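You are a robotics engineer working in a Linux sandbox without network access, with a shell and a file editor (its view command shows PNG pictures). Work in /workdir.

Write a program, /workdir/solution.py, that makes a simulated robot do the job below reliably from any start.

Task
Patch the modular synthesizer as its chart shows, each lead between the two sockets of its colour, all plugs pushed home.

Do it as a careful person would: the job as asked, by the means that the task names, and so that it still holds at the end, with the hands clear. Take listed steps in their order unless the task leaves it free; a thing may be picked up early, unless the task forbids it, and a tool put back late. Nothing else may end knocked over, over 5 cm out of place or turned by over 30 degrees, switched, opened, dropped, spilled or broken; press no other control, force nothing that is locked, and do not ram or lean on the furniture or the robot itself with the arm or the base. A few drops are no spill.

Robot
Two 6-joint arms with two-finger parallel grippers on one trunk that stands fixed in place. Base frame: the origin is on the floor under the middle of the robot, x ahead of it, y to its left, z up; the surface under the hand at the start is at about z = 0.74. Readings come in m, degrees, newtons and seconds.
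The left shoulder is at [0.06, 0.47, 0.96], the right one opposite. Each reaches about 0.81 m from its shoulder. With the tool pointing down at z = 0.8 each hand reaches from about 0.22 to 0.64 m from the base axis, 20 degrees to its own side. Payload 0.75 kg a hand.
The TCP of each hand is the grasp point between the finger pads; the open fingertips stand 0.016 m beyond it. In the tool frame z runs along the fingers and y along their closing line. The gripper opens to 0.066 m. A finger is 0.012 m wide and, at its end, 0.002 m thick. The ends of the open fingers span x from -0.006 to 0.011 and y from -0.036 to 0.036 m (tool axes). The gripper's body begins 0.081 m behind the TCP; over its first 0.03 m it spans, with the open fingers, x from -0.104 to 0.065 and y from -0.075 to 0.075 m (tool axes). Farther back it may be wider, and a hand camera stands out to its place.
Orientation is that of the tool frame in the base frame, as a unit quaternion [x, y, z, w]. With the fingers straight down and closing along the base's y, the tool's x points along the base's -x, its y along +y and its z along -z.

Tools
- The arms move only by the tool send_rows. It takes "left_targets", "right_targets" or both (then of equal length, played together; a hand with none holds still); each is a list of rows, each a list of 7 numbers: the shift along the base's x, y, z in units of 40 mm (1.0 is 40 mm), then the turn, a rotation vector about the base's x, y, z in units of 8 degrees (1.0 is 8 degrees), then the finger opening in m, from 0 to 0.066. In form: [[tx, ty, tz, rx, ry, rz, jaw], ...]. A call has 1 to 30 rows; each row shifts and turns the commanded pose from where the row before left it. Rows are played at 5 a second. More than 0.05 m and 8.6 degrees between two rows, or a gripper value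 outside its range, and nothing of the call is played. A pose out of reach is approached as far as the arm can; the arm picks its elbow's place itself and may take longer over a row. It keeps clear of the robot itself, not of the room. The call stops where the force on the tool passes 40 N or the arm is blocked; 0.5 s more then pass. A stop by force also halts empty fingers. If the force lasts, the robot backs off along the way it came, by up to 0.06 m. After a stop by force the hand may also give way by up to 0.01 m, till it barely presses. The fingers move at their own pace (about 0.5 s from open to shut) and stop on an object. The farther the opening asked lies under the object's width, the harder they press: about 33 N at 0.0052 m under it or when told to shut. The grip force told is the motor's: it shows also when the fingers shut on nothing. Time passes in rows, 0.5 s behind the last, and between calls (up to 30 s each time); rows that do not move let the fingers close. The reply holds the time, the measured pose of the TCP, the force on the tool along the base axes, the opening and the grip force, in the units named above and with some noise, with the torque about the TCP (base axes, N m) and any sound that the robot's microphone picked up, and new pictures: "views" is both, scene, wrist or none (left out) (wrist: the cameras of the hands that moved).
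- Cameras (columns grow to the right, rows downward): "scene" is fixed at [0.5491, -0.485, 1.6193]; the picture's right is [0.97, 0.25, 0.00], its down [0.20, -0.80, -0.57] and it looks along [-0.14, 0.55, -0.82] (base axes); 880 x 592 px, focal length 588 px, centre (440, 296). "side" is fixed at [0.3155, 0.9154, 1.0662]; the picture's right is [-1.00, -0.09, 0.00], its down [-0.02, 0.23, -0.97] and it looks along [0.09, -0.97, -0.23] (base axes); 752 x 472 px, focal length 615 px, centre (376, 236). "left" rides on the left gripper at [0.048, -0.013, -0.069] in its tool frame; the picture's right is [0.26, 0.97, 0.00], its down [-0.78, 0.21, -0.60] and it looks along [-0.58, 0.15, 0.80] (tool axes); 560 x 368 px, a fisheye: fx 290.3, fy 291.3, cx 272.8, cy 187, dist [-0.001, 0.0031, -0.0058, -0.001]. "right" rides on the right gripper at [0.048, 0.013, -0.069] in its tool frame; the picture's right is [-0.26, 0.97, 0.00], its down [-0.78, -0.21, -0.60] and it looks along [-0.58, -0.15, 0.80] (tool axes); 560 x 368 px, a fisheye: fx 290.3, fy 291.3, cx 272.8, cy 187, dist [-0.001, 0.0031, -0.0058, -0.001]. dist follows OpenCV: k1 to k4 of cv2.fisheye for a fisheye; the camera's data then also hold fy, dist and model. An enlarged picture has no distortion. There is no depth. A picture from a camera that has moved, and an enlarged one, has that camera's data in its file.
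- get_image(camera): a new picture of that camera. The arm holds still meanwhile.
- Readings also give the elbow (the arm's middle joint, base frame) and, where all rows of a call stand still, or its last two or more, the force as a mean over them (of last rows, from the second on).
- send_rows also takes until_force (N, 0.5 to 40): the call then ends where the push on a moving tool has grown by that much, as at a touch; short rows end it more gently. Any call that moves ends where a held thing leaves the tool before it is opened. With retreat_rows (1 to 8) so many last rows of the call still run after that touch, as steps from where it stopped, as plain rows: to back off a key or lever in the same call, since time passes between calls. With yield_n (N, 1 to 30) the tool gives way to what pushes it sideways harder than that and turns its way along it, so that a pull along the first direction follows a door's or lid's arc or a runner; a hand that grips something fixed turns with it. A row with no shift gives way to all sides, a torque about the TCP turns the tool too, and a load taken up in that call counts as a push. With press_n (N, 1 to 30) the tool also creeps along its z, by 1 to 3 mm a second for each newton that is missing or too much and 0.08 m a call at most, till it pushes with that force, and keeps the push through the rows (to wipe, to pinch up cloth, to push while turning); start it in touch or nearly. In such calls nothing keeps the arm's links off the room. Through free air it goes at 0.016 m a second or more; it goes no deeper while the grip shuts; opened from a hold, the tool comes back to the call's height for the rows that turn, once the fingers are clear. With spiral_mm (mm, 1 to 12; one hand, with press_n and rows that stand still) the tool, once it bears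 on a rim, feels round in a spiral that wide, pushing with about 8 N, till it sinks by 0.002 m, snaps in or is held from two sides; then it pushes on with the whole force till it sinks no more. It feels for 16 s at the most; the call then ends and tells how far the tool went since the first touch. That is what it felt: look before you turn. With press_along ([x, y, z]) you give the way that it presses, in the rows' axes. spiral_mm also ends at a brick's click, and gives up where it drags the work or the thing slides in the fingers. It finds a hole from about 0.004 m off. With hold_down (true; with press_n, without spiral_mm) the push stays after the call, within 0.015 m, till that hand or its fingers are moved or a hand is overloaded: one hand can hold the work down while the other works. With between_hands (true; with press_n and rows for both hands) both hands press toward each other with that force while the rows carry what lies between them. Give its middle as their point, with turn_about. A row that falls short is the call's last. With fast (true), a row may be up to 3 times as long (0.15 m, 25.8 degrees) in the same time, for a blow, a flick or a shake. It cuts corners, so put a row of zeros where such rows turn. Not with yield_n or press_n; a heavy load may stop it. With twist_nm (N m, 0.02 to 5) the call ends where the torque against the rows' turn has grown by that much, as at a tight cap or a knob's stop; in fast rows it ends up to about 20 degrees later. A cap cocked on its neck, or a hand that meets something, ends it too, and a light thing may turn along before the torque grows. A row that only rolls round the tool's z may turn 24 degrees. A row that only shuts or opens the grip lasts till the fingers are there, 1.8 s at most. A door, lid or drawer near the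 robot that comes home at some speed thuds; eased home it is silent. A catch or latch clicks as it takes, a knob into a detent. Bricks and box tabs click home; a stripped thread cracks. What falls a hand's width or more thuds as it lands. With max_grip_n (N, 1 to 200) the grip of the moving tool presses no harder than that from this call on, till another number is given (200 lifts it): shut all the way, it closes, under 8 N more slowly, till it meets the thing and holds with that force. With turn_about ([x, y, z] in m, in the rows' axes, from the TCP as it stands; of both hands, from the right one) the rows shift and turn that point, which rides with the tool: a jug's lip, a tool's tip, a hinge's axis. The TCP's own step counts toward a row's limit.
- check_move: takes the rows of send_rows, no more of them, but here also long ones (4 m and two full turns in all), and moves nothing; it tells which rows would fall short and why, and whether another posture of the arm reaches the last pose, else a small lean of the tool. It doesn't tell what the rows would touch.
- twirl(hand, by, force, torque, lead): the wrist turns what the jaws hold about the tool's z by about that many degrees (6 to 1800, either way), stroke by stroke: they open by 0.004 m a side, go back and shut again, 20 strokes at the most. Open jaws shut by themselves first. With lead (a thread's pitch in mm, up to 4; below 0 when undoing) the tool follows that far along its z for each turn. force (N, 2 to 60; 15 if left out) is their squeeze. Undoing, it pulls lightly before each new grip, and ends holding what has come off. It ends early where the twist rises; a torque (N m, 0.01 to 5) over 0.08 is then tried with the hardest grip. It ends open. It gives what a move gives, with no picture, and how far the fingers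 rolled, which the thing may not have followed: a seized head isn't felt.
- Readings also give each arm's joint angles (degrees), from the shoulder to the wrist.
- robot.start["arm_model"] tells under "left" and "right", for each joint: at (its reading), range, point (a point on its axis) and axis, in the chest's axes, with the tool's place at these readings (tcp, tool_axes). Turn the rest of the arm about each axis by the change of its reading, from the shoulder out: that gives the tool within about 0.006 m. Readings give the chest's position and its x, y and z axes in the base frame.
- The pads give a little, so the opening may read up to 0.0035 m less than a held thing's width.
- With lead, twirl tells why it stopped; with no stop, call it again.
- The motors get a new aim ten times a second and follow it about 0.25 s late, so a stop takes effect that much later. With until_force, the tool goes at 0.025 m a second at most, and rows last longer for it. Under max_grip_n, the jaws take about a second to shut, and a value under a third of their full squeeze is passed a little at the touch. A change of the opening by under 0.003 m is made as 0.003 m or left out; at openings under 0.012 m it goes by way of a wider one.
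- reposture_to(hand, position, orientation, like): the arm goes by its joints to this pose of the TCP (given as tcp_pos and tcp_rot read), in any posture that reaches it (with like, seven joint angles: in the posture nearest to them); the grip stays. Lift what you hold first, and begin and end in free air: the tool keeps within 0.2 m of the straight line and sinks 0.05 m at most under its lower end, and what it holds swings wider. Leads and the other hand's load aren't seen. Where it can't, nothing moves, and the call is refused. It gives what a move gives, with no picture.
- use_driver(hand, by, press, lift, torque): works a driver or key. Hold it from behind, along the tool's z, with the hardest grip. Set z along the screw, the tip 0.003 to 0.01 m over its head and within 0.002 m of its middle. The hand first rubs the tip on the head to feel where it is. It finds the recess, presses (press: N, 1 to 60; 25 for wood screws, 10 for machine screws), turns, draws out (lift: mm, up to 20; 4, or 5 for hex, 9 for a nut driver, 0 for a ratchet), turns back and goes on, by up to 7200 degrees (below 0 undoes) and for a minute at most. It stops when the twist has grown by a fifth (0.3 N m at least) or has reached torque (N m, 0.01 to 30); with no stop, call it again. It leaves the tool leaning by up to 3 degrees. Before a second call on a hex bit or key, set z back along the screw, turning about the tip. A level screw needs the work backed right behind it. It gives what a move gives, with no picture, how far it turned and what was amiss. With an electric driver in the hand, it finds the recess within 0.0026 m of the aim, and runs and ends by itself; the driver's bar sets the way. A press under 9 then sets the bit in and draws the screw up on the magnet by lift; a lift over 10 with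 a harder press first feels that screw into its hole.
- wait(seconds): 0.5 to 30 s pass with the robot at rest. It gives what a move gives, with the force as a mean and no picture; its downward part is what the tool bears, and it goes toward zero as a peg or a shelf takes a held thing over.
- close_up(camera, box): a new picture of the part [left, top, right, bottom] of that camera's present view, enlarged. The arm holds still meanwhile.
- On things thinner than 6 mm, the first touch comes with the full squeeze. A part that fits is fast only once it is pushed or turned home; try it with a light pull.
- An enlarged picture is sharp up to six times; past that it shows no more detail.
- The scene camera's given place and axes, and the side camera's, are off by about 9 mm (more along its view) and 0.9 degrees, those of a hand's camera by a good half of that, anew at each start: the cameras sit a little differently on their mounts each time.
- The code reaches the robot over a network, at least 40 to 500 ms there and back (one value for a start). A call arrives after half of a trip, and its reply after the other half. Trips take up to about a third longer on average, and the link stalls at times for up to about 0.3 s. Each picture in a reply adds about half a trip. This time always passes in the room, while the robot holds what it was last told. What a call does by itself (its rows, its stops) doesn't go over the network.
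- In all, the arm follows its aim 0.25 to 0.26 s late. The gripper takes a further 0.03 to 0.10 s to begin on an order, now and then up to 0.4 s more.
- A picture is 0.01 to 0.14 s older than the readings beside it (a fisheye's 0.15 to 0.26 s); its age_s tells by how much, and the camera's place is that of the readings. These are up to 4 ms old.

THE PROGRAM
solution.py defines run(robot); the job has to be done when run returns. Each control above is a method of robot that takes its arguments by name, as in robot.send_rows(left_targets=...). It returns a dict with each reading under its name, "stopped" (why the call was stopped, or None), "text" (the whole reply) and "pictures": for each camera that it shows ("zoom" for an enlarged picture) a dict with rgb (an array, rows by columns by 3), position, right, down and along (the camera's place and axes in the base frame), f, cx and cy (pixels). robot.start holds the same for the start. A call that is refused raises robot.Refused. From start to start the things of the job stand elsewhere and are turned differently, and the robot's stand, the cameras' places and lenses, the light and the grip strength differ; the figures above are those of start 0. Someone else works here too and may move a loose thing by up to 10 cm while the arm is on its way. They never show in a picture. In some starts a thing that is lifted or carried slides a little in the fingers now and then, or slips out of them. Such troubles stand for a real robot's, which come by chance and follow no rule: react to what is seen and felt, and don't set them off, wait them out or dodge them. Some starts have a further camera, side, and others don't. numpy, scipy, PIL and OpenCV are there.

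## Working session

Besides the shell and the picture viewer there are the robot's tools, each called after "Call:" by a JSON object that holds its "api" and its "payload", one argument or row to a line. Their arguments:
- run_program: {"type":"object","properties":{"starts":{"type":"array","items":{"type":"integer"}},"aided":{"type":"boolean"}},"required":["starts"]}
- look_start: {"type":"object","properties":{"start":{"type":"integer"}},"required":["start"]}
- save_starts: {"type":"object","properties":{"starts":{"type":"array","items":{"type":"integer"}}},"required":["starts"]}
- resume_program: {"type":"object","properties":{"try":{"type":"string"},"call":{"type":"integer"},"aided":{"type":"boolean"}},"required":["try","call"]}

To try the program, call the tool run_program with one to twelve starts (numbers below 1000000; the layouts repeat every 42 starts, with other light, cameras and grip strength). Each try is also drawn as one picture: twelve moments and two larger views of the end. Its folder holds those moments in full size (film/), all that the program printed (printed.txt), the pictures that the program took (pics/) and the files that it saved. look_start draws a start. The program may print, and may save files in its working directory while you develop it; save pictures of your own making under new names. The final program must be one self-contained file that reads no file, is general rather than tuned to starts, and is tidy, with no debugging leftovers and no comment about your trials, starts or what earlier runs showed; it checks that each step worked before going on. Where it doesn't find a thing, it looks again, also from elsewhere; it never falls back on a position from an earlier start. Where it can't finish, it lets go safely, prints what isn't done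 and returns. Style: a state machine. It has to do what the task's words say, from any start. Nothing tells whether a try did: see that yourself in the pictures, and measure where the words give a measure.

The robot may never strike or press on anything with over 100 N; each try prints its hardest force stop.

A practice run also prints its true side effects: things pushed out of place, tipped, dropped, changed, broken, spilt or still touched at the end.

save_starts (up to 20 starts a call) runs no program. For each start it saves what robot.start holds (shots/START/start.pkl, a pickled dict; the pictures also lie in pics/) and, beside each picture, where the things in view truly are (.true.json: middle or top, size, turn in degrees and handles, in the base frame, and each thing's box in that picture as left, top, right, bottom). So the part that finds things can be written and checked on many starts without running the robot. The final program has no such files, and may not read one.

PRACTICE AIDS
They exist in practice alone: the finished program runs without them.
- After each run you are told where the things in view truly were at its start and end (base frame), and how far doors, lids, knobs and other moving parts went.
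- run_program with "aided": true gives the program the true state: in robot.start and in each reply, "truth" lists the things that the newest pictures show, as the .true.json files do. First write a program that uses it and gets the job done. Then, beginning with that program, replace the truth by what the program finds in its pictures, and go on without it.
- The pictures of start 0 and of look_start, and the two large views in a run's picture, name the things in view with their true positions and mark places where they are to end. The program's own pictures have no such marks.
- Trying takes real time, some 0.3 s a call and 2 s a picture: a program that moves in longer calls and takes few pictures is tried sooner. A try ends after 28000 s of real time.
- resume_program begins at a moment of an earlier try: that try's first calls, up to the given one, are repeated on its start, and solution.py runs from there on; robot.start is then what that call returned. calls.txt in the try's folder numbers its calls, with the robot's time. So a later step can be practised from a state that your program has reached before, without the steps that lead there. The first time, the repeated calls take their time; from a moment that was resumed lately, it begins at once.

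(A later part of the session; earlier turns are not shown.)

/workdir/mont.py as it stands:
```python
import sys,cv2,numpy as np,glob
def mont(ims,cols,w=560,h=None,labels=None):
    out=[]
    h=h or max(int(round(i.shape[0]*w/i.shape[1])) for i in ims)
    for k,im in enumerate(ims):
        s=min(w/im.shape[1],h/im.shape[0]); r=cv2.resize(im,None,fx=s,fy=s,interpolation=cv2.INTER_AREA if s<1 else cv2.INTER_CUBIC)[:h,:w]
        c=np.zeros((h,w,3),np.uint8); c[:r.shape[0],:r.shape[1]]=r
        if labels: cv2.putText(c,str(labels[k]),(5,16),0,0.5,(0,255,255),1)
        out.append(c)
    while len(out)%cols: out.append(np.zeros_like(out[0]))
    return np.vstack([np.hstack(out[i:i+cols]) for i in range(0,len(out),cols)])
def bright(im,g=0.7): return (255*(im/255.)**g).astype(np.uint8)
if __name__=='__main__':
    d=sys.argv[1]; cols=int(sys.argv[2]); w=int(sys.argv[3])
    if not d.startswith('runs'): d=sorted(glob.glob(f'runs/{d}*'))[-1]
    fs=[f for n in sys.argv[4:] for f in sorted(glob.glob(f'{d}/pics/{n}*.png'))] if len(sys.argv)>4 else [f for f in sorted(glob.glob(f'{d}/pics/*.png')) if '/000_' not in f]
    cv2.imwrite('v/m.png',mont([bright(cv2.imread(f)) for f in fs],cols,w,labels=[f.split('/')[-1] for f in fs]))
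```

```bash
cd /workdir && cat src/k_job.py
```

```text
LEAD_PATIENCE, JOB_PATIENCE = 16, 45  # setbacks after which a lead, or the whole job, is given up
AIM_SHIFTS = vec(-5, -12, 2, -5, -18, 9, -12, 2) / 10000  # tries at a hole, along the view, where sight is least sure


class Job(Worker):
    """The state machine: each state is a method that does one step and returns the next state.

    One hand, the helper, holds a lead up by the pin of one plug. The other, the inserter, catches the hanging
    plug by its barrel and pushes it home, then takes the second plug from the helper and pushes that home.
    """

    def __init__(self, robot):
        super().__init__(robot)
        self.refusal = robot.Refused
        self.surveyed = False
        self.leads = []
        self.unchecked = False  # whether the plugs need a look, for a hand may have pulled at a cord
        self.heard, self.proud, self.pressed = set(), set(), []  # sockets whose plugs snapped, are not home, were pushed again
        self.setbacks = 0

    def run(self, state=None):
        state = state or self.calibrate
        while state:
            try:
                state = self.step(state)
            except (Setback, self.refusal) as setback:
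                print(f"{state.__name__}: {setback}")
                self.unchecked |= isinstance(setback, Blocked)
                state = self.recover

    def step(self, state):
        return state()

    def open_sockets(self, lead=None):
        return [socket for socket in (lead or self.lead).sockets if socket not in self.room.seated]

    def to_press(self):
        return [socket for socket in sorted(self.proud) if self.pressed.count(socket) < 2]

    def calibrate(self):
        """Find where each hand's camera truly sits, from its view of its own fingertips."""
        self.park(*self.hands)
        for hand in self.hands:
            views = []
            for opening in (OPEN, 0.03):
                self.rig.grip(hand, opening)
                self.rig.wait(0.5)
                views.append((self.rig.picture(hand, (110, 40, 450, 340)), hand.pose, hand.width))
            hand.lens_shift, merit = camera_offset(views)
            hand.gains = white_balance(views[0][0].rgb)
            note("lens", hand.lens_shift * 1e3, f"{merit:.2f}", hand.gains)
            self.rig.grip(hand, OPEN)
        return self.survey

    def survey(self):
        """Look at the panel from several sides: that gives its place and the errors of the joints' readings."""
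        target, views = vec(0.43, -0.04, PANEL_Z), []
        panel, count = find_rings(self.rig.overview(target, 0.3))
        note("overview", count, panel.p * 1e3)
        target[:2] = panel.p[:2] if count >= 12 else target[:2]
        for hand in self.hands[::-1]:
            wanted = len(views) + 4
            for turned, tilt, roll in ((0, 15, 0), (-45, 20, 20), (45, 20, -20), (0, 40, 0), (-25, 30, -15), (25, 30, 15), (0, 25, 0)):
                pose = plan_view(hand, target, 0.26, turned, tilt, roll)
                if pose and len(views) < wanted:
                    self.travel({hand: pose})
                    panel, count = find_rings(self.rig.picture(hand, (40, 0, 520, 280)))
                    note("view", hand.name, turned, tilt, count)
                    if count >= 9 and not views:
                        target = panel.p
                    if count >= 14:
                        views.append((hand, hand.q - hand.offsets, hand.pose.inverse() @ panel))
                        self.room.panel = solve_offsets(views, self.hands)
                        target = self.room.panel.p
            self.park(hand)
            if len(views) < wanted - 2:
                raise Setback(f"the {hand.name} camera does not find the sockets")
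        note("survey", self.room.panel.p * 1e3, heading_of(self.room.panel.R[:, 0]), *[np.degrees(h.offsets) for h in self.hands])
        self.surveyed = True
        return self.decide

    def read_chart(self):
        """Read which sockets each colour joins; a reading counts if it finds every colour on just two."""
        target = self.room.panel.p + (0.28, 0.04, 0.04)
        for (distance, part, tilt), hand in itertools.product(((0.38, 0.5, 40), (0.34, 0.2, 45), (0.42, 0.8, 50)), self.hands):
            pose = plan_view(hand, target, distance, -part * bearing(hand, target), tilt)
            if not pose:
                continue
            self.travel({hand: pose})
            camera = self.rig.picture(hand, (60, 0, 500, 300))
            self.park(hand)
            chart, merit = find_chart(camera, hand.gains, self.room.panel)
            marked = read_dots(camera, chart)
            note("chart", f"{merit:.2f}", chart.p * 1e3, marked)
            if merit > 0.3:
                self.room.chart, target = chart, chart.p
                if "unclear" not in marked and all(len(pair) == 2 for pair in marked.values()):
                    self.leads = [Lead(colour, pair) for colour, pair in marked.items()]
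                    return self.decide
        raise Setback("the chart cannot be read")

    def choose_lead(self):
        """Choose the next lead so that the patched cords will be least in the way of those that follow.

        One that was put down or dropped goes first, for it lies on top; one that cannot be picked up goes later.
        """
        leads = {lead.pair: lead for lead in self.leads if self.open_sockets(lead) and lead.setbacks < LEAD_PATIENCE}
        if not leads:
            return self.finish
        ways = plan_order(self.room, self.hands, list(leads))
        delays = {pair: 2 * lead.misses - 8 * lead.lifted + 20 * len(self.open_sockets(lead)) for pair, lead in leads.items()}
        ways.sort(key=lambda way: way[0] + delays[way[1]])
        lead = self.lead = leads[ways[0][1]]
        lead.ways = {hand: (cost, sockets) for cost, pair, hand, sockets in ways[::-1] if pair == lead.pair}
        seated = [socket for socket in lead.pair if socket in self.room.seated]
        self.planner.anchor = over_socket(self.room.panel, seated[0], 0, 0) if seated else None
        return self.pick

    def decide(self):
        """Choose the next step from what is known and what the hands hold."""
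        lead, anchor, holding = self.lead, self.planner.anchor, any(hand.hold for hand in self.hands)
        if self.setbacks >= JOB_PATIENCE:
            return self.lay_down if holding else self.finish
        if lead and lead.standing:
            return self.push_home if lead.inserter.hold or self.rig.snapped else self.regrip
        if not holding and self.room.seated and not anchor and (self.unchecked or self.to_press()):
            return self.check_plugs if self.unchecked else self.press_again
        if not holding:
            return self.survey if not self.surveyed else self.choose_lead if self.leads else self.read_chart
        if lead.setbacks >= LEAD_PATIENCE or not self.surveyed or (lead.streak >= 4 and not anchor):
            return self.lay_down
        helper = self.other(lead.inserter)
        if lead.inserter.hold and (helper.hold or anchor) and self.grip_serves():
            return self.insert
        return self.hand_back if not helper.hold else self.hand_over if anchor else self.catch

    def best_seating(self, held=None):
        """The least cost of filling the next socket with this grip or any, and the lean and the posture that go with it."""
        anchor = self.planner.anchor
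        seating = Seating(self.room, self.lead.inserter, self.open_sockets()[0], held)
        costs = seating.cost(self.room.arches(), anchor and anchor.p)
        best = np.unravel_index(costs.argmin(), costs.shape)
        return costs[best], lean_of(held) if held else LEANS[best[0]], seating.postures[0][best]

    def grip_serves(self):
        hand = self.lead.inserter
        fingertips = hand.held.local(vec(FINGER_X, 0, FINGER_TIP))
        return (hand.hold == "barrel" and 12 < lean_of(hand.held) < 50 and -0.024 < fingertips[2] < -0.0045
                and self.best_seating(hand.held)[0] < self.best_seating()[0] + 10)

    def loose_plugs(self, sight):
        """The plugs that lie on the table or the panel and have not proved decoys, with their merits."""
        found = [entry for floor in (TABLE_Z, PANEL_Z)[:1 + (self.lead.setbacks > 0)] for entry in sight.lying(floor + BARREL_RADIUS)]
        return [(plug, merit) for plug, merit in found if not self.room.hides(plug.p, sight.eye)
                and self.room.gap(beads(plug.p, plug.ahead(-PLUG_BACK).p, 3, 0.0)) < 0.025]

    def find_lead(self):
        """Look for the lead's loose plugs: where they were last seen, then all round the box and on it."""
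        lead, spots = self.lead, [(x, side * 0.25) for x in (-0.11, 0.02, 0.15) for side in (1, -1)]
        spots += [(-0.16, 0), (0, 0), (0.18, 0)] + [(x, side * 0.4) for x in (-0.08, 0.08) for side in (1, -1)]
        places = [self.room.panel.world(vec(x, y, TABLE_Z - PANEL_Z)) for x, y in spots]
        places = [(place, True) for place in ([] if lead.last_seen is None else [lead.last_seen]) + places]
        while places:
            place, roughly = places.pop(0)
            hand = min(self.hands, key=lambda hand: norm(place - hand.arm.shoulder))
            pose = plan_view(hand, place, 0.29, *CHANCE.uniform(-12, 12, 1) * min(lead.setbacks, 3))
            if not pose:
                continue
            hand.jaw = OPEN
            self.park(self.other(hand))
            self.travel({hand: pose})
            camera = self.rig.picture(hand, (40, 0, 520, 300))
            for other in self.leads:
                if other.last_seen is None and other is not lead:
                    other.last_seen = next((plug.p for plug, _ in self.loose_plugs(Sight(camera, hand, other.colour))), None)
            sight = Sight(camera, hand, lead.colour)
            found = [(plug, merit) for plug, merit in self.loose_plugs(sight) if near_any(plug.p, lead.decoys, 0.03) < 1.5][:2]
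            note("lying", *[np.r_[plug.p * 1e3, heading_of(plug.z), merit * 100] for plug, merit in found])
            if found and roughly and norm(found[0][0].p - place) > 0.1:
                places.insert(0, (found[0][0].p, False))
            elif found:
                return sight, found
        lead.decoys = []
        raise Setback(f"the {lead.colour} lead is nowhere to be seen")

    def pick(self):
        """Lift the lead by one plug: the helper takes a pin, or else the inserter a barrel."""
        self.lead.misses += 1
        lead, plans, (sight, found) = self.lead, [], self.find_lead()
        for (plug, merit), hand, part in itertools.product(found, self.hands, ("pin", "barrel")):
            goal, faults, dislike = plan_pick(self.room, sight, hand, plug, part)
            inserter = hand if part == "barrel" else self.other(hand)
            dislike += 2 * faults + 5 * over(0.8 - merit) + 3 * (part == "barrel") + 4 * near_any(plug.p, lead.decoys, 0.03)
            if faults < 15:
                plans.append((dislike + lead.ways[inserter][0], inserter, hand, part, plug, goal, faults))
        if not plans:
            lead.decoys += [plug.p for plug, _ in found]
            raise Setback(f"the {lead.colour} lead lies out of reach")
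        _, lead.inserter, hand, part, plug, goal, faults = min(plans, key=lambda plan: plan[0])
        lead.sockets, lead.last_seen = lead.ways[lead.inserter][1], plug.p
        lead.decoys.append(plug.p)
        note("pick", hand.name, part, faults, "inserter", lead.inserter.name, lead.sockets)
        self.park(self.other(hand))
        hand.jaw = PICK_OPENING[part]
        self.travel({hand: goal.ahead(-0.055)})
        self.take(hand, plug, part, lambda seen: off_the_ground(following(goal, plug, seen), seen, part), (0.055, 0.02))
        lead.lifted, lead.misses, lead.streak, lead.decoys, lead.tried = True, 0, 0, [], []
        self.rig.go(hand, within_reach(hand, hand.pose.shifted(0.05 * UP)))
        if not self.planner.anchor:
            self.rig.go(hand, within_reach(hand, hand.pose.shifted(vec(over(SAFE_X - hand.pose.p[0]), 0, 0.27))), speed=0.7)
        self.inspect(hand)
        return self.decide

    def hand_back(self):
        """The inserter holds the plug at an angle that does not serve: the helper takes it by the pin."""
        self.pass_plug(self.lead.inserter, self.other(self.lead.inserter))
        return self.decide

    def hand_over(self):
        """The inserter takes the second plug from the helper, at the lean that its socket asks for."""
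        self.pass_plug(self.other(self.lead.inserter), self.lead.inserter, self.best_seating()[1])
        return self.decide

    def hang_lead(self):
        """Bring the hands to where the inserter faces the hanging plug; if it holds that plug, it lets it hang."""
        lead, catcher, holder = self.lead, self.lead.inserter, self.other(self.lead.inserter)
        _, lean, onward = self.best_seating()
        hold, plug, faults = plan_catch(self.planner, holder, catcher, lean, onward, lead.tried)
        note("catch", faults, hold.p * 1e3, plug.p * 1e3, heading_of(-plug.R[:, 0]), lean)
        goal = catching(plug, lean, SIDE[catcher.name])
        lead.tried.append(goal.ahead(-Arm.HAND).p)
        catcher.jaw = catcher.jaw if catcher.hold else OPEN
        self.travel({catcher: before(goal, plug, 0.1), holder: hold}, 0.6)
        if catcher.hold:
            self.rig.go(catcher, before(goal, plug, 0.025))
            catcher.hold = None
            self.rig.grip(catcher, OPEN)
            self.rig.go(catcher, before(goal, plug, 0.1))
        return plug, lean

    def catch(self):
        """The inserter takes the hanging plug by its barrel, at the lean that its socket asks for."""
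        hand, (expected, lean) = self.lead.inserter, self.hang_lead()
        self.rig.wait(4)
        plug, merit = self.see(hand, expected, 0.06, 0.05, 30)
        note("hanging off by", (plug.p - expected.p) * 1e3, plug.z, f"{merit:.2f}")
        if merit < SEEN:
            raise Setback("the hanging plug cannot be seen")
        side = np.sign(plug.z @ expected.R[:, 1] + 0.025 * SIDE[hand.name])  # the cord bulges to the other side
        note("side", side * SIDE[hand.name])
        aim = functools.partial(following, catching(expected, lean, side), expected)
        self.rig.go(hand, before(aim(plug), expected, 0.1), before(aim(plug), expected, 0.04))
        self.take(hand, self.watch(hand, plug), "barrel", aim)
        self.rig.go(hand, before(hand.pose, expected, 0.1))
        self.inspect(hand)
        if not self.grip_serves():
            raise Setback("the plug sits askew in the fingers")
        self.lead.tried = []
        return self.decide

    def lay_down(self):
        """Put the lead down, to begin afresh with it or to leave it."""
        if all(hand.hold for hand in self.hands):
            with contextlib.suppress(Setback):
                self.hang_lead()
        hand, *others = sorted((hand for hand in self.hands if hand.hold), key=lambda hand: hand is self.lead.inserter)
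        with contextlib.suppress(Setback):
            for other in others:
                self.let_go(other)
            self.park(self.other(hand))
            if not self.planner.anchor:
                spot = vec(0.4, self.room.panel.p[1] + 0.26 * SIDE[hand.name], TABLE_Z + 0.06)
                high = Pose(spot + 0.28 * UP, tool(bearing(hand, spot), 10))
                beyond = (spot - hanging_spot(high @ hand.held)) * (1, 1, 0) + (0.1, 0, 0)
                self.travel({hand: within_reach(hand, high.shifted(beyond))}, 0.6)
                self.rig.go(hand, Pose(spot, high.R), speed=0.6)
            drops = -np.arange(0, 0.3, 0.005)[:, None] * UP
            plug, q = hand.plug.shifted(drops), hand.arm.posture(hand.pose.shifted(drops))
            gaps = np.minimum(self.room.gap(body(hand, q)), self.room.gap(beads(plug.ahead(PIN_LENGTH).p, plug.ahead(-PLUG_BACK).p, 3, 0.007)))
            self.rig.go(hand, hand.pose.shifted(drops[np.argmax((gaps < 0.008) | (hand.arm.strain(q, 8) > 0))]))
        self.lead.last_seen = hand.plug.p
        self.let_go(hand)
        return self.decide

    def insert(self):
        """Carry the plug to its socket, and down beside it past the other cords; the helper comes along with the other plug."""
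        lead, socket, panel = self.lead, self.open_sockets()[0], self.room.panel
        hand, helper, aside = lead.inserter, self.other(lead.inserter), plan_descent(self.room, socket, len(lead.shunned))
        lead.heading, waiting, faults = plan_insertion(self.planner, hand, helper, socket, aside, lead.shunned)
        lead.shunned.append(lead.heading)
        note("insert", socket, faults, "heading", lead.heading, (waiting.p - panel.world(SOCKETS[socket])) * 1e3, "aside", aside * 1e3)
        if not helper.hold:
            self.park(helper)
        hover = over_socket(panel, socket, lead.heading, HOVER).shifted(aside)
        self.travel({hand: hover @ hand.held.inverse()} | ({helper: waiting} if helper.hold else {}), 0.8)
        self.inspect(hand)
        if not self.grip_serves():
            raise Setback("the plug has shifted in the fingers")
        self.rig.go(hand, hover.ahead(HOVER - PIN_LENGTH - 0.018) @ hand.held.inverse())
        self.rig.snapped = False
        return self.find_hole

    def find_hole(self):
        """Lower the pin onto the socket by sight; where it lands on the rim, lift it and aim again."""
        lead, socket, panel = self.lead, self.open_sockets()[0], self.room.panel
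        hand, most_rings = lead.inserter, 0

        def aim(height):
            return over_socket(panel, socket, lead.heading, PIN_LENGTH + height).shifted(aside) @ hand.held.inverse()

        for attempt, aside in enumerate(np.outer(AIM_SHIFTS, compass(lead.heading))):
            for height in (0.018, 0.01) if attempt == 0 else (0.01,):
                self.rig.go(hand, hand.pose.shifted(over(aim(0.004).p[2] - hand.pose.p[2]) * UP), aim(height))
                panel, tip, rings = self.sight_socket(hand, panel, socket)
                most_rings = max(most_rings, rings)
            if most_rings < 0.3:
                self.surveyed = bool(self.room.seated) or lead.streak == 0
                raise Setback("the socket cannot be seen")
            self.rig.go(hand, aim(0.003), aim(-0.005), speed=0.3)
            for _ in range(4):
                above = tip[2]
                panel, tip, _ = self.sight_socket(hand, panel, socket)
                stuck = tip[2] > above - 0.001
                if norm(tip[:2]) > (0.0035 if tip[2] < -0.002 else 0.0017) or (stuck and tip[2] > -0.0065):
                    break
                if stuck or tip[2] < -0.011:
                    if len(lead.shunned) < 4 and self.cord_at_pin(hand):
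                        raise Setback("another cord lies under the plug")
                    lead.standing, lead.streak = panel, 0
                    return self.push_home
                self.rig.go(hand, hand.pose.shifted((-0.016 - tip[2] if tip[2] < -0.003 else -0.005) * UP))
        raise Setback("the pin does not find the hole")

    def push_home(self):
        """Push the plug that stands in its socket till it is heard to snap home, and let go."""
        lead, hand, socket = self.lead, self.lead.inserter, self.open_sockets()[0]
        spot = lead.standing.world(SOCKETS[socket])
        upright = hand.pose.shifted((spot - hand.plug.ahead(-0.02).p) * (1, 1, 0))
        for force in (17, 20, 23, 26, 28, 30):
            if not self.rig.snapped and hand.plug.p[2] > spot[2] - 0.004:
                with contextlib.suppress(Blocked):
                    self.rig.push_down(hand, upright.shifted((hand.pose.p - upright.p) * UP), force)
                note("push", force, (hand.plug.p - spot) * 1e3, int(self.rig.snapped))
        self.rig.go(hand, hand.pose)
        if self.rig.snapped:
            self.heard.add(socket)
        if socket not in self.heard and lead.streak < 4:
            self.let_go(hand, 0.03)
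            raise Setback("the plug has not snapped home")
        self.room.seated[socket], lead.standing, lead.shunned, lead.streak = lead.colour, None, [], 0
        self.planner.anchor = over_socket(self.room.panel, socket, 0, 0) if self.open_sockets() else None
        self.unchecked |= socket not in self.heard or socket in self.proud or not any(map(self.open_sockets, self.leads))
        self.let_go(hand, 0.03)
        self.climb(hand, -0.1 * hand.pose.z)
        return self.decide

    def regrip(self):
        """Take the plug that stands in its socket by the barrel again; if a cord may hold it up, comb that out first."""
        lead, hand = self.lead, self.lead.inserter
        guess = over_socket(lead.standing, self.open_sockets()[0], lead.heading, 0.006)
        plug, merit = self.sight(hand, guess.p, 0.05, guess.p[2] - 0.007).settle(guess, vec(0.0015, 0.0015, 0.006, 2, 2))
        note("standing", (plug.p - guess.p) * 1e3 + 6 * UP, f"{merit:.2f}")
        if merit < FAINT or lead.streak > 8:
            lead.standing = None
            raise Setback("the plug is no longer in its socket")
        goal = Pose(plug.p, tool(lead.heading)) @ grip_on("barrel", lean_of(hand.held)).inverse()
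        if 0 < lead.streak < 5 and abs(plug.p[2] - guess.p[2]) < 0.004:
            self.comb(hand, vec(*plug.p[:2], guess.p[2] - 0.006), goal.R, -(-1) ** lead.streak * compass(lead.heading))
        self.take(hand, plug, "barrel", functools.partial(following, goal, plug))
        return self.push_home

    def check_plugs(self):
        """Look from both sides whether a plug stands higher than those around it; a plug snaps only the first time."""
        rises = {socket: [] for socket in self.room.seated}
        for hand in self.hands:
            hand.jaw, pose = OPEN, plan_view(hand, self.room.panel.p, 0.33, 0, 30)
            if pose:
                self.park(self.other(hand))
                self.travel({hand: pose})
                heights = {socket: height for socket in rises if (height := self.height_of(hand, socket)) is not None}
                for socket, height in heights.items():
                    around = sorted(heights, key=lambda other: norm(SOCKETS[other] - SOCKETS[socket]))[:7]
                    rises[socket].append(height - np.quantile([heights[other] for other in around], 0.5, method="lower"))
        note("rises", *[f"{s}" + "/".join(f"{1e3 * r:.1f}" for r in seen) for s, seen in rises.items()])
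        self.proud = {socket for socket, seen in rises.items() if min(seen, default=0) > 0.002 or socket not in self.heard}
        self.unchecked = False
        return self.decide

    def press_again(self):
        """Go to a plug that is not home, from the side that the cords leave free."""
        socket = self.to_press()[0]
        lead = self.lead = next(lead for lead in self.leads if socket in lead.pair)
        far_end = self.room.panel.world(SOCKETS[lead.pair[lead.pair[0] == socket]])
        self.pressed.append(socket)
        hand, lean, lead.heading = plan_press(self.room, self.hands, socket, far_end)
        guess, hand.held = over_socket(self.room.panel, socket, lead.heading, 0.003), grip_on("barrel", lean)
        hand.jaw, goal = 0.026, guess @ hand.held.inverse()
        self.park(self.other(hand))
        self.travel({hand: within_reach(hand, goal.ahead(-0.13))})
        self.rig.go(hand, goal.ahead(-0.04))
        plug, merit = self.sight(hand, guess.p, 0.05, PANEL_Z - 0.002).find(guess, 0.01, 0.01, 5)
        note("press", socket, hand.name, lead.heading, (plug.p - guess.p) * 1e3, f"{merit:.2f}")
        if merit < GLIMPSED:
            raise Setback("the plug cannot be seen in its socket")
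        del self.room.seated[socket]
        lead.inserter, lead.standing, lead.streak, self.rig.snapped = hand, self.room.panel.shifted(plug.p - guess.p), 0, False
        return self.regrip

    def recover(self):
        """Draw back from whatever went wrong, and start again from what the hands hold."""
        self.setbacks += 1
        if self.setbacks > JOB_PATIENCE + 3:
            return self.finish
        if self.lead:
            self.lead.setbacks += 1
            self.lead.streak += 1
        for hand in self.hands:
            with contextlib.suppress(Setback, self.refusal):
                if not hand.hold and hand.jaw < OPEN:
                    self.let_go(hand, 0.03)
                if hand.pose.p[2] < PANEL_Z + HOVER and not (self.lead and self.lead.standing and hand is self.lead.inserter):
                    self.climb(hand, min(PANEL_Z + HOVER + 0.02 - hand.pose.p[2], 0.07) * UP)
        return self.decide

    def finish(self):
        """Take the hands away, and tell what is not done."""
        for hand in self.hands * 2:
            with contextlib.suppress(Setback, self.refusal):
                if hand.hold:
                    self.let_go(hand)
                self.park(hand)
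        undone = [] if self.leads else ["the chart is not read"]
        undone += [f"the {lead.colour} lead is not patched" for lead in self.leads if self.open_sockets(lead)]
        undone += [f"a {colour} plug is not home" for socket, colour in self.room.seated.items() if socket in self.proud]
        print("Not done: " + "; ".join(undone) if undone else "All leads are patched.")
```

```bash
cd /workdir && cat src/j_work.py src/c_motion.py
```

```text
class Lead:
    """A lead of the chart, and how the work on it stands."""

    def __init__(self, colour, pair):
        self.colour, self.pair = colour, tuple(sorted(pair))
        self.sockets = self.pair  # in the order in which they are to be filled
        self.ways = {}  # for each hand as the inserter: the cost and the order of the sockets
        self.inserter = None
        self.last_seen = None
        self.lifted, self.misses = False, 0  # whether it has been picked up, and the failed tries since
        self.decoys = []  # places where a plug seemed to lie but could not be taken
        self.heading, self.shunned = None, []  # the inserting tool's heading, and those tried at this socket
        self.tried = []  # places at which the plug did not get from one hand to the other
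        self.standing = None  # the panel's pose as the inserter sees it, while a plug stands in its socket
        self.setbacks, self.streak = 0, 0  # in all, and since it was last picked up or a plug went home


class Worker:
    """Moving, looking and gripping, as the states of the job use them."""

    def __init__(self, robot):
        self.rig = Rig(robot)
        self.hands = self.rig.hands
        self.room = Room()
        self.planner = Planner(self.hands, self.room)
        self.lead = None

    def other(self, hand):
        return self.hands[self.hands[0] is hand]

    def travel(self, goals, speed=1.0):
        """Bring one or both tools to their poses by a clear route; if one is held back, return the way they came."""
        routes, faults = self.planner.routes({hand: hand.arm.posture(pose) for hand, pose in goals.items()})
        note("travel", faults) if faults > 3 else None
        if faults > 20:
            raise Setback("there is no clear route")
        try:
            self.rig.follow(routes, speed)
            for hand, goal in goals.items():
                if hand.pose.gap(goal)[0] > 0.025:
                    raise Blocked(f"the {hand.name} hand did not arrive")
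        except Blocked:
            reached = {hand: length(hand.arm.forward(route).p - hand.pose.p).argmin() for hand, route in routes.items()}
            self.rig.follow({hand: np.vstack([hand.q, routes[hand][k::-1]]) for hand, k in reached.items()}, 0.6)
            raise

    def park(self, *hands):
        goals = {hand: Pose((0.33, 0.33 * SIDE[hand.name], 1.02), tool(0, 5)) for hand in hands}
        if any(hand.pose.gap(goal)[0] > 0.03 for hand, goal in goals.items()):
            self.travel(goals)

    def sight(self, hand, point, radius, floor=0.0):
        other = self.other(hand)
        return Sight(self.rig.look(hand, point, radius), hand, self.lead.colour, other if other.hold else None, floor)

    def see(self, hand, guess, reach, depth, swing=20):
        """The likeliest plug near a guess and its merit, from a new picture."""
        return self.sight(hand, guess.ahead(-BARREL_LENGTH / 2).p, reach + 0.035).find(guess, reach, depth, swing)

    def see_held(self, hand, holder):
        """The plug in the other hand, however it has turned there."""
        sight, found = self.sight(hand, holder.plug.ahead(-0.005).p, 0.07), []
        for swing in (0, 35, -35, 70, -70, 100, -100):
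            plug, merit = sight.find(holder.pose @ swivelled(holder.held, swing), 0.022, 0.025, 25)
            found.append((merit - 0.1 * (swing != 0), plug))
            if merit > SEEN:
                break
        merit, plug = max(found, key=lambda entry: entry[0])
        if merit < GLIMPSED:
            raise Setback(f"the plug in the {holder.name} hand cannot be seen")
        return plug

    def inspect(self, hand, sight=None):
        """Measure how the held plug sits in the fingers. With no picture given, it may have turned far."""
        sigma, swings = ((0.001, 0.0005, 0.002, 1, 4), [0]) if sight else ((0.002, 0.0007, 0.003, 2, 6), [0, 18, -18, 36, -36])
        sight, found = sight or self.sight(hand, hand.plug.ahead(-0.01).p, 0.045), []
        for swing in swings:
            plug, merit = sight.settle(hand.pose @ swivelled(hand.held, swing), vec(*sigma))
            found.append((merit - 0.09 * (swing != 0), hand.pose.inverse() @ plug))
            if merit > SEEN:
                break
        merit, held = max(found, key=lambda entry: entry[0])
        hand.held = hand.held.toward(plug_pose(held.p, held.z, (0, 1, 0)), ramp(merit, -0.1, 0.15))
        note("held", hand.name, hand.held.p * 1e3, lean_of(hand.held), f"{merit:.2f}", hand.width * 1e3)

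    def watch(self, hand, plug):
        """Wait till a hanging plug has stopped swinging, and tell where it hangs."""
        seen = []
        for _ in range(14):
            found, merit = self.see(hand, plug, 0.025, 0.025)
            if merit < GLIMPSED:
                raise Setback("the hanging plug is out of sight")
            seen = seen[-2:] + [found]
            places = np.array([found.ahead(GRIP_SPOT["barrel"]).p for found in seen])
            plug = plug_pose(places.mean(0), sum(found.z for found in seen)).ahead(-GRIP_SPOT["barrel"])
            note("watch", (places[-1] - places.mean(0)) @ hand.eye.R * 1e3, f"{merit:.2f}")
            if len(seen) == 3 and length(places - places.mean(0)).max() < 0.002:
                break
            self.rig.wait(CHANCE.uniform(3, 5))
        return plug

    def take(self, hand, plug, part, aim, stops=()):
        """Close in on a plug, look by look, and grip that part of it; aim(plug) is the tool's pose for the grip."""
        seen, spot = plug, GRIP_SPOT[part]
        for back in (*stops, 0, 0, 0):
            self.rig.go(hand, aim(plug).ahead(-back))
            found, merit = self.see(hand, seen, 0.01 + back / 4, 0.012 + back / 5)
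            if merit < GLIMPSED and back > 0.03:
                raise Setback(f"the {self.lead.colour} plug is not where it was expected")
            if merit > GLIMPSED:
                seen = found
                plug = seen if back else plug.shifted(seen.ahead(spot).p - plug.ahead(spot).p)
            miss = np.abs(aim(plug).local(hand.pose.p))
            note("take", back * 1e3, aim(plug).local(hand.pose.p) * 1e3, f"{merit:.2f}")
            there = back == 0 and np.all(miss < (0.002, 0.003, 0.0018))
            if there:
                break
        if not there or norm(hand.force) > 22:
            self.rig.go(hand, hand.pose)  # so that the fingers bear on nothing as they shut
        if np.any(miss > (0.005, 0.006, 0.004)):
            raise Setback(f"the {hand.name} hand does not get at the {part}")
        held = hand.pose.inverse() @ seen.ahead(spot)
        self.rig.grip(hand, 0, rows=2)
        low, high = (0.0038, 0.0075) if part == "pin" else (0.0105, 0.0145)
        note("width", hand.width * 1e3)
        if not low < hand.width < high:
            raise Setback(f"the {hand.name} hand missed the {part}")
        hand.hold, hand.held = part, plug_pose(held.p * (1, 0, 1), held.z * (1, 0, 1), (0, 1, 0)).ahead(-spot)

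    def let_go(self, hand, back=0.055):
        hand.hold = None
        self.rig.grip(hand, 0.026)
        self.rig.go(hand, within_reach(hand, hand.pose.ahead(-back)))

    def pass_plug(self, giver, taker, lean=None):
        """Let the taker grip the free part of the plug that the giver holds, and the giver let go."""
        part = "barrel" if giver.hold == "pin" else "pin"
        self.inspect(giver)
        for _ in range(3):
            give, take, faults = plan_pass(self.planner, giver, taker, lean, self.lead.tried)
            if faults > 20 and part == "barrel":
                give, take, faults = plan_pass(self.planner, giver, taker, 80, self.lead.tried)
            self.lead.tried.append(take.ahead(-Arm.HAND).p)
            note("pass", faults, (give @ giver.held).p * 1e3, (give @ giver.held).z)
            if faults > 30:
                raise Setback("there is no room to pass the plug")
            taker.jaw = 0.028
            self.travel({giver: give, taker: take.ahead(-0.055)}, 0.8)
            plug = self.see_held(taker, giver)
            turned = (lean_of(giver.pose.inverse() @ plug) - lean_of(giver.held) + 180) % 360 - 180
            note("seen off by", (plug.p - giver.plug.p) * 1e3, turned)
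            if abs(turned) < 15:
                self.take(taker, plug, part, functools.partial(following, take, give @ giver.held), (0.02,))
                self.lead.tried = []
                self.let_go(giver)
                self.inspect(taker)
                return
            giver.held = swivelled(giver.held, turned)
        raise Setback("the plug keeps turning in the fingers")

    def sight_socket(self, hand, panel, socket):
        """Look at the held plug and the rings around it; returns the panel's pose and the tip's place from the socket."""
        sight = self.sight(hand, hand.plug.p, 0.06, panel.world(SOCKETS[socket])[2] - 0.001)
        self.inspect(hand, sight)
        sight.floor = 0.0
        free = [other for other in SOCKETS if other not in self.room.seated]
        traced, rings = trace_rings(sight, panel, free, [hand.plug], hand.plug.ahead(PIN_LENGTH).p)
        panel = traced if rings > 0.3 else panel
        tip = hand.plug.ahead(PIN_LENGTH).p - panel.world(SOCKETS[socket])
        note("tip", tip * 1e3, "rings", rings, "panel", (panel.world(SOCKETS[socket]) - self.room.panel.world(SOCKETS[socket])) * 1e3)
        return panel, tip, rings

    def cord_at_pin(self, hand):
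        """Whether another lead's cord lies at the held plug's pin, where the barrel would trap it; rings look like a white one."""
        sight = self.sight(hand, hand.plug.p, 0.03)
        patch = plane_points(plug_pose(hand.plug.ahead(0.006).p, sight.eye - hand.plug.p, hand.plug.z), 0.007, 0.005, 0.001)
        note("cord at pin", f"{sight.clutter(patch, 'white').mean():.2f}")
        return sight.clutter(patch, "white").mean() > 0.22

    def height_of(self, hand, socket):
        """How high a plug seems to stand over its socket, or None if it is hidden."""
        home = over_socket(self.room.panel, socket, 0, 0)
        sight = Sight(self.rig.look(hand, home.ahead(-0.015).p, 0.04), hand, self.room.seated[socket], floor=PANEL_Z - 0.003)
        plug, merit = sight.settle(home, vec(0.002, 0.002, 0.004, 1, 1))
        shift, view = plug.ahead(-BARREL_LENGTH).p - home.ahead(-BARREL_LENGTH).p, home.ahead(-BARREL_LENGTH).p - sight.eye
        note("height", socket, shift * 1e3, 1e3 * (shift[2] - view[2] * (shift[:2] @ view[:2]) / (view[:2] @ view[:2])), f"{merit:.2f}")
        return shift[2] - view[2] * (shift[:2] @ view[:2]) / (view[:2] @ view[:2]) if merit > GLIMPSED else None

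    def comb(self, hand, foot, axes, way):
        """Draw the open fingertips this way just over the panel, past the foot of a plug, to take a cord from under it."""
        first = Pose(foot + 0.001 * UP - 0.014 * way - axes @ vec(FINGER_X + FINGER_HALF, 0, FINGER_TIP), axes)
        self.rig.grip(hand, 0.021)
        self.rig.go(hand, first.ahead(-0.04), first, speed=0.5)
        note("comb", (hand.pose.p - first.p) * 1e3, hand.force)
        first = first.shifted((hand.pose.p[2] - first.p[2] + 0.002) * UP)
        self.rig.go(hand, first, first.shifted(0.034 * way), speed=0.3)
        note("comb", (hand.pose.p - first.p - 0.034 * way) * 1e3, hand.force)
        self.let_go(hand, 0.03)

    def climb(self, hand, way):
        """Lift a hand this way from among the cords, step by step; where one catches on it, go back, turn and try again."""
        start = hand.pose
        for twist in (0, 25, -25, 50, -50):
            low = Pose(start.p, rot_z(math.radians(twist)) @ start.R)
            steps = [within_reach(hand, low.shifted(part * way)) for part in np.linspace(0, 1, 2 + int(norm(way) / 0.03))]
            if twist:
                self.rig.go(hand, start, steps[0])
            for step in steps[1:]:
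                self.rig.go(hand, step)
                note("climb", twist, (step.p - hand.pose.p) * 1e3) if hand.pose.gap(step)[0] > 0.005 else None
                if hand.pose.gap(step)[0] > 0.01:
                    break
            else:
                return
        raise Blocked(f"the {hand.name} hand is caught in a cord")
OPEN = 0.066


class Setback(Exception):
    """A step did not work; the state machine looks again and recovers."""


class Blocked(Setback):
    """Something has held a moving hand back."""


class Hand:
    """One arm with its readings, the slack in its joints and the plug that it holds."""

    DEAD_BAND = np.radians([0.17, 0.76, 0.42, 0.18, 0.2, 0.2])
    BREAKAWAY = np.radians([0.09, 0.13, 0.14, 0.22, 0.25, 0.25])
    STIFFNESS = vec(65, 255, 385, 80, 130, 35)

    def __init__(self, start, name):
        self.name, self.arm = name, Arm(start, name)
        self.offsets, self.slack, self.lens_shift = np.zeros(6), np.zeros(6), np.zeros(3)
        self.gains = np.ones(3, np.float32)
        self.jaw = OPEN
        self.hold, self.held = None, None
        self.read(start)
        self.fisheye = Camera(start["pictures"][name])
        self.mount = self.pose.inverse() @ self.fisheye.pose

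    def read(self, reply):
        self.width = reply[self.name + "_width"]
        self.force = np.array(reply[self.name + "_contact_force"])
        self.locate(Pose(reply[self.name + "_tcp_pos"], Rotation.from_quat(reply[self.name + "_tcp_rot"]).as_matrix()))

    def locate(self, told):
        """Take the tool's pose as the motors tell it, and correct it by the joints' offsets."""
        self.q = self.arm.posture(told) + self.offsets
        self.pose = self.arm.forward(self.q)

    @property
    def eye(self):
        return self.pose @ self.mount.shifted(self.lens_shift)

    @property
    def plug(self):
        return self.pose @ self.held

    def rows(self, path):
        """Rows that lead along the joint path; they cross each joint's dead band where it reverses."""
        slacks, slack = [self.slack], np.zeros(6)
        for change in np.diff([self.q, *path], axis=0):
            slack = np.clip(slack + change / self.BREAKAWAY, -1, 1)
            slacks.append(slack)
        return self.steps(np.array([self.q, *path]) + np.array(slacks) * self.DEAD_BAND), slack

    def steps(self, aims):
        """Rows that take the motors' aim from each of these postures to the next."""
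        poses = self.arm.forward(aims - self.offsets)
        turns = rotvec_of(poses.R[1:] @ np.swapaxes(poses.R[:-1], 1, 2))
        return np.c_[np.diff(poses.p, axis=0) / 0.04, np.degrees(turns) / 8, np.full(len(turns), self.jaw)]

    def still(self, count):
        return [[0] * 6 + [self.jaw]] * count

    def note_slack(self, before, goal, slack):
        """Work out where in its dead band each joint has come to rest."""
        moved = self.q - before
        left_over = slack + (goal - self.q) / self.DEAD_BAND
        if np.abs(moved).max() > math.radians(8):
            self.slack = slack
        else:
            trust = np.where(np.abs(moved) > self.BREAKAWAY, 0.55, 0.2)
            self.slack = left_over + trust * (np.clip(moved / self.BREAKAWAY, -1, 1) - left_over)


def eased(count):
    """Parts of a way for so many rows, with a gentle start and end."""
    t = np.arange(1, count + 1) / count
    return t if count < 4 else t - 0.8 * np.sin(math.tau * t) / math.tau


def straight(hand, goals):
    """The joint route on which the tool goes straight to each of the goals in turn."""
    poses = [hand.pose]
    for goal in goals:
        distance, angle = poses[-1].gap(goal)
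        poses += [poses[-1].toward(goal, part) for part in np.linspace(0, 1, 2 + int(max(distance / 0.015, angle / 4)))[1:]]
    route = np.array([hand.arm.posture(pose) for pose in poses])
    strain = hand.arm.strain(route, margin=3)
    if strain.max() > strain[0] + 0.5 or np.abs(np.diff(route, axis=0)).max() > 0.8:
        raise Setback(f"the {hand.name} hand cannot reach its aim")
    return route


class Rig:
    """Both arms and their cameras."""

    def __init__(self, robot):
        self.robot = robot
        self.hands = [Hand(robot.start, name) for name in HANDS]
        self.scene = Camera(robot.start["pictures"]["scene"])
        self.snapped = False  # whether a plug was heard to snap home

    def listen(self, reply):
        self.snapped |= "snap" in str(reply.get("heard"))

    def take(self, reply):
        """Take in the readings of a reply."""
        self.listen(reply)
        for hand in self.hands:
            hand.read(reply)
        for hand in self.hands:
            if hand.hold and hand.width < 0.0025:
                hand.hold = None
                raise Setback(f"the plug slipped out of the {hand.name} hand")

    def send(self, rows):
        """Play rows for one or both hands."""
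        reply = self.robot.send_rows(**{hand.name + "_targets": targets for hand, targets in rows.items()})
        if reply["stopped"]:
            for hand in rows:
                hand.slack = np.zeros(6)
        self.take(reply)
        if reply["stopped"]:
            raise Blocked(reply["stopped"].split(" (the readings")[0])

    def wait(self, seconds):
        self.take(self.robot.wait(seconds=seconds))

    def play(self, paths):
        """Go along joint paths of equal length, and let the arms come to rest."""
        plans = {hand: (hand.q, *hand.rows(path)) for hand, path in paths.items()}
        longest = np.max([np.maximum(length(rows[:, :3]) / 1.24, length(rows[:, 3:6]) / 1.07)
                          for _, rows, _ in plans.values()], axis=0)
        pieces = np.ceil(longest + 1e-9).astype(int)
        targets = {}
        for hand, (_, rows, _) in plans.items():
            rows[:, :6] /= pieces[:, None]
            targets[hand] = np.repeat(rows, pieces, axis=0).tolist() + hand.still(2)
        for first in range(0, pieces.sum() + 2, 30):
            self.send({hand: rows[first:first + 30] for hand, rows in targets.items()})
        for hand, (before, _, slack) in plans.items():
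            hand.note_slack(before, paths[hand][-1], slack)

    def follow(self, routes, speed=1.0):
        """Go along joint routes together, at an eased pace."""
        marks = {}
        for hand, route in routes.items():
            poses = hand.arm.forward(route)
            gaps = np.array([poses[i].gap(poses[i + 1]) for i in range(len(route) - 1)]) / (0.024, 4.4)
            swings = np.degrees(np.abs(np.diff(route, axis=0)).max(1)) / 7
            marks[hand] = np.r_[0, np.cumsum(np.maximum(gaps.max(1), swings) + 1e-6)] / speed
        total = math.ceil(max(mark[-1] for mark in marks.values()))
        legs = math.ceil(total / 26)
        for leg in range(legs):
            parts = (leg + eased(math.ceil(total / legs))) / legs
            self.play({hand: np.array([np.interp(parts * marks[hand][-1], marks[hand], joint) for joint in route.T]).T
                       for hand, route in routes.items()})

    def go(self, hand, *goals, speed=1.0):
        """Move one tool straight to each pose in turn."""
        self.follow({hand: straight(hand, goals)}, speed)

    def grip(self, hand, opening, rows=1):
        hand.jaw = opening
        self.send({hand: hand.still(rows)})

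    def push_down(self, hand, pose, force):
        """Push the held plug down from a pose, with a sway so that it does not jam.

        Each joint aims beyond the pose by what the force bends it.
        """
        torques = hand.arm.torques(hand.q, hand.plug.p, -force * UP)
        outward = (pose.p - hand.arm.shoulder) * (1, 1, 0)
        reach = 0.005 - 0.002 * ramp(norm(outward), 0.57, 0.63)  # a stretched arm is stiffer
        sway = reach * np.sin(np.linspace(0, math.tau, 13))[:, None] * unit(outward)
        aims = hand.arm.posture(pose.shifted(sway)) + torques / hand.STIFFNESS + 0.8 * np.clip(2 * torques, -1, 1) * hand.DEAD_BAND
        onset = np.linspace(hand.q + hand.slack * hand.DEAD_BAND, aims[0], 3, endpoint=False)
        self.send({hand: hand.steps(np.vstack([onset, aims])).tolist() + hand.still(2)})
        hand.slack = (aims[-1] - hand.q) / hand.DEAD_BAND

    def overview(self, point, radius):
        """An enlarged picture from the scene camera of what lies within a radius of a point."""
        size = vec(*self.scene.rgb.shape[1::-1])
        middle, half = np.clip(self.scene.project(point), 0, size), self.scene.focal[0] * radius / norm(point - self.scene.pose.p)
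        return self.close_up("scene", [*np.maximum(middle - half, 0), *np.minimum(middle + half, size)])

    def close_up(self, camera, box):
        reply = self.robot.close_up(camera=camera, box=[int(edge) for edge in box])
        self.listen(reply)
        return Camera(reply["pictures"]["zoom"])

    def picture(self, hand, box):
        """An enlarged picture of a part of the hand's view, with the camera at its corrected place."""
        camera = self.close_up(hand.name, box)
        hand.locate(camera.pose @ hand.mount.inverse())
        camera.pose = hand.eye
        return camera

    def look(self, hand, point, radius):
        """An enlarged picture of what lies within a radius of a point."""
        hand.fisheye.pose = hand.eye
        height, width = hand.fisheye.rgb.shape[:2]
        half = np.clip(hand.fisheye.focal[0] * math.atan2(radius, norm(point - hand.eye.p)), 45, 200)
        u, v = np.clip(hand.fisheye.project(point), 10, (width - 10, height - 10))
        return self.picture(hand, [max(u - half, 0), max(v - half, 0), min(u + half, width), min(v + half, height)])
```

```bash
cd /workdir && grep -n "" runs/038_start45/notes.txt | cut -c1-200 | sed -n '/choose_lead\|pick\|!!\|insert\|push_home\|catch\|hand_/p' | sed -n 1,200p | grep -v " take \| lying" | head -110
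```

```text
17:39 pick white t=75 real=85
20:    10 pick right pin 0.0 inserter left ((3, 1), (1, 0))
27:57 catch white t=121 real=189
28:    15 catch 0.0 [340 -11.7 1228] [390 -77.9 904] -63.2 30.0
40:78 insert white t=172 real=299
41:    24 insert (3, 1) 0.0 heading -54.5 [175 -89.1 187] aside [0.00 0.00 0.00]
43:!! 82 insert: stopped in row 4 (left hand): the force on the tool passed its limit at 53 N
48:91 insert white t=197 real=370
49:    26 insert (3, 1) 0.3 heading -47.0 [191 -117 181] aside [-0.00 0.00 0.00]
72:!! 114 find_hole: the left hand cannot reach its aim
76:120 catch white t=227 real=499
77:    38 catch 0.0 [491 -31.8 1297] [438 -11.2 949] -62.8 30.0
87:140 insert white t=268 real=593
88:    45 insert (3, 1) 0.1 heading -71.7 [149 -183 108] aside [-0.00 -0.00 0.00]
100:153 push_home white t=286 real=665
102:163 hand_over white t=299 real=690
110:175 insert white t=321 real=769
111:    57 insert (1, 0) 0.0 heading -45.8 [158 214 117] aside [0.00 0.00 0.00]
129:195 push_home white t=350 real=818
138:212 pick purple t=373 real=846
140:    72 pick left pin 0.0 inserter right ((2, 0), (3, 2))
147:228 catch purple t=402 real=879
148:    77 catch 0.0 [351 27.9 1298] [310 62.1 948] 93.2 30.0
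158:245 insert purple t=440 real=930
159:    84 insert (2, 0) 0.0 heading 100.2 [196 118 166] aside [12.0 -20.8 0.0]
171:258 push_home purple t=459 real=971
174:269 hand_over purple t=476 real=996
182:281 insert purple t=497 real=1032
183:    96 insert (3, 2) 0.0 heading 69.0 [-24.1 68.1 238] aside [0.00 0.00 0.00]
201:301 push_home purple t=525 real=1083
204:312 pick pink t=543 real=1107
206:   107 pick left pin 0.1 inserter right ((3, 0), (4, 1))
213:328 catch pink t=574 real=1141
214:   112 catch 0.0 [289 -51.9 1328] [303 -5.1 978] 113.8 30.0
223:343 insert pink t=610 real=1192
224:   118 insert (3, 0) 0.0 heading 108.7 [-174 -70.4 196] aside [11.6 3.1 0.0]
238:357 push_home pink t=628 real=1229
240:367 hand_over pink t=641 real=1249
248:379 insert pink t=661 real=1285
249:   131 insert (4, 1) 0.0 heading 54.6 [-161 72.7 205] aside [0.00 0.00 0.00]
263:395 push_home pink t=685 real=1326
265:405 pick orange t=699 real=1418
267:   140 pick right barrel 0.0 inserter right ((2, 1), (4, 2))
273:418 hand_back orange t=725 real=1482
281:430 catch orange t=747 real=1527
282:   149 catch 0.0 [244 106 1253] [324 88.3 944] 65.7 30.0
293:449 insert orange t=784 real=1579
294:   157 insert (2, 1) 0.0 heading -24.2 [122 162 155] aside [-17.0 17.0 0.0]
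308:464 push_home orange t=807 real=1637
311:475 hand_over orange t=825 real=1671
319:487 insert orange t=845 real=1708
320:   170 insert (4, 2) 0.0 heading 55.9 [-13.4 261 169] aside [0.00 0.00 0.00]
332:501 push_home orange t=868 real=1749
336:513 pick red t=890 real=1776
338:   178 pick left barrel 0.0 inserter left ((1, 1), (0, 0))
344:527 hand_back red t=916 real=1813
352:539 catch red t=936 real=1849
353:   187 catch 0.0 [304 28.4 1236] [370 91.3 944] -43.3 30.0
362:554 insert red t=975 real=1912
363:   193 insert (1, 1) 0.0 heading -58.2 [-158 -171 140] aside [-11.6 -3.1 0.0]
375:567 push_home red t=996 real=1961
378:578 hand_over red t=1013 real=2034
386:590 insert red t=1031 real=2073
387:   205 insert (0, 0) 0.0 heading -56.9 [-270 187 212] aside [0.00 0.00 0.00]
401:606 push_home red t=1054 real=2130
404:617 pick yellow t=1071 real=2157
406:   214 pick right pin 0.0 inserter left ((1, 2), (0, 1))
413:633 catch yellow t=1102 real=2197
414:   219 catch 0.0 [400 -9.4 1348] [329 23.7 1017] -51.3 30.0
425:653 insert yellow t=1144 real=2274
426:   227 insert (1, 2) 0.0 heading -62.5 [200 -37.5 239] aside [0.00 0.00 0.00]
438:665 push_home yellow t=1158 real=2306
441:676 hand_over yellow t=1176 real=2333
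451:692 insert yellow t=1199 real=2385
452:   241 insert (0, 1) 0.0 heading -56.9 [-177 -215 265] aside [-23.2 -6.2 0.0]
466:708 push_home yellow t=1223 real=2446
469:719 pick blue t=1241 real=2480
471:   250 pick left barrel 0.0 inserter left ((2, 2), (0, 2))
477:733 hand_back blue t=1268 real=2513
484:!! 741 hand_back: the right hand missed the pin
486:745 hand_back blue t=1287 real=2554
494:757 catch blue t=1311 real=2600
495:   264 catch 0.0 [241 155 1251] [334 170 946] -48.2 30.0
496:!! 758 catch: the plug slipped out of the right hand
498:762 pick blue t=1322 real=2619
506:   272 pick left barrel 0.0 inserter left ((2, 2), (0, 2))
511:!! 790 pick: the left hand missed the barrel
513:797 pick blue t=1402 real=2760
527:   289 pick left barrel 0.0 inserter left ((2, 2), (0, 2))
533:!! 841 pick: the left hand does not get at the barrel
536:850 pick blue t=1532 real=3012
554:!! 893 pick: the blue lead is nowhere to be seen
556:895 pick blue t=1674 real=3247
558:   314 pick left barrel 0.0 inserter left ((2, 2), (0, 2))
564:!! 908 pick: the left hand missed the barrel
566:915 pick blue t=1708 real=3296
569:   321 pick left barrel 0.0 inserter left ((2, 2), (0, 2))
576:!! 932 pick: the left hand missed the barrel
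578:939 pick blue t=1740 real=3353
592:   340 pick left barrel 0.0 inserter left ((2, 2), (0, 2))
599:!! 984 pick: the left hand missed the barrel
602:991 pick blue t=1867 real=3551
604:   347 pick left barrel 0.0 inserter left ((2, 2), (0, 2))
609:!! 1003 pick: stopped in row 3 (left hand): the force on the tool passed its limit at 40 N
637:1037 pick blue t=0 real=3630
650:   388 pick left barrel 0.0 inserter left ((2, 2), (0, 2))
656:!! 1080 pick: the left hand does not get at the barrel
```

```bash
cd /workdir && sed -n 466,530p runs/038_start45/notes.txt | cut -c1-200; cat pics.py; ls runs/038_start45 runs/038_start45/film | head -40
```

```text
708 push_home yellow t=1223 real=2446
   248 push 17 [-2.5 2.3 12.8] 0
   248 push 20 [-2.9 2.4 -0.1] 1
719 pick blue t=1241 real=2480
   250 lying [413 185 745 -93.4 77.0] [372 187 745 -94.9 71.4]
   250 pick left barrel 0.0 inserter left ((2, 2), (0, 2))
   251 take 55.0 [2.8 -0.1 -51.9] 1.20
   252 take 20.0 [-1.4 0.4 -22.0] 1.13
   253 take 0.0 [-0.35 0.01 -0.57] 1.01
   253 width 12.3
   254 held left [23.0 0.2 10.0] 89.6 0.86 12.3
733 hand_back blue t=1268 real=2513
   255 held left [23.0 0.3 10.0] 89.8 0.87 12.3
   255 pass 0.0 [253 163 1169] [-0.98 -0.20 -0.04]
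   256 seen off by [1.2 -6.2 3.0] 0.2
   257 take 20.0 [0.3 -1.2 -16.7] 0.67
   258 take 0.0 [-2.0 -1.6 1.3] 0.50
   258 width 3.3
!! 741 hand_back: the right hand missed the pin
743 recover blue t=1283 real=2551
745 hand_back blue t=1287 real=2554
   260 held left [22.7 0.3 11.7] 88.0 0.61 12.5
   260 pass 0.0 [250 129 1246] [-0.97 -0.23 -0.11]
   261 seen off by [-0.8 -10.0 5.2] 1.3
   262 take 20.0 [-0.8 0.9 -18.2] 0.74
   263 take 0.0 [-1.7 0.3 -0.5] 0.70
   263 width 4.8
   264 held right [22.6 -0.0 8.1] -86.0 1.00 4.8
757 catch blue t=1311 real=2600
   264 catch 0.0 [241 155 1251] [334 170 946] -48.2 30.0
!! 758 catch: the plug slipped out of the right hand
760 recover blue t=1319 real=2616
762 pick blue t=1322 real=2619
   266 lying
   267 lying
   268 lying
   269 lying
   270 lying
   271 lying [567 484 751 -1.0 47.6]
   272 lying [583 474 746 -135 47.7]
   272 pick left barrel 0.0 inserter left ((2, 2), (0, 2))
   273 take 55.0 [11.3 -11.0 -56.7] 0.41
   274 take 20.0 [-7.7 -0.2 -15.6] 0.34
   275 take 0.0 [0.34 0.71 -1.24] 0.25
   275 width 5.3
!! 790 pick: the left hand missed the barrel
792 recover blue t=1395 real=2751
797 pick blue t=1402 real=2760
   277 lying [539 611 746 177 50.7]
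   278 lying
   279 lying
   280 lying
   281 lying
   282 lying
   283 lying
   284 lying
   285 lying
   286 lying
   287 lying
   288 lying [505 551 748 -109 55.6]
   289 lying [614 568 746 -49.6 53.5]
   289 pick left barrel 0.0 inserter left ((2, 2), (0, 2))
   290 take 55.0 [11.9 3.3 -66.1] 0.34
   291 take 20.0 [-3.0 -3.7 -12.9] 0.37
   292 take 0.0 [-7.7 -0.6 -2.7] 0.41
import cv2,glob,sys
from mont import mont
# pics.py cols width run:ov:1-3,5 ...
fs=[]
for a in sys.argv[3:]:
    run,kind,rs=a.split(':'); r,_,s=run.partition('_'); d=sorted(glob.glob(f'runs/{r}_start{s or "*"}'))[-1]
    for x in rs.split(','):
        suffix=x[-1] if x[-1] in 'ab' else ''; x=x.rstrip('ab'); lo,_,hi=x.partition('-')
        for n in range(int(lo),int(hi or lo)+1): fs+=sorted(glob.glob(f'{d}/{kind}/{n:03d}{suffix}*.jpg'))
cv2.imwrite('v/m.png',mont([cv2.imread(f) for f in fs],int(sys.argv[1]),int(sys.argv[2]),labels=[f.split('/')[1][9:]+':'+f.split('/')[-1][:-4] for f in fs])); print(len(fs))
runs/038_start45:
calls.txt
cp
film
film.png
log.pkl
notes.txt
ov
pics
pk
printed.txt
solution.py

runs/038_start45/film:
00_0s.png
01_63s.png
02_121s.png
03_200s.png
04_326s.png
05_513s.png
06_704s.png
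07_965s.png
08_1194s.png
09_1478s.png
10_1726s.png
11_2046s.png
```

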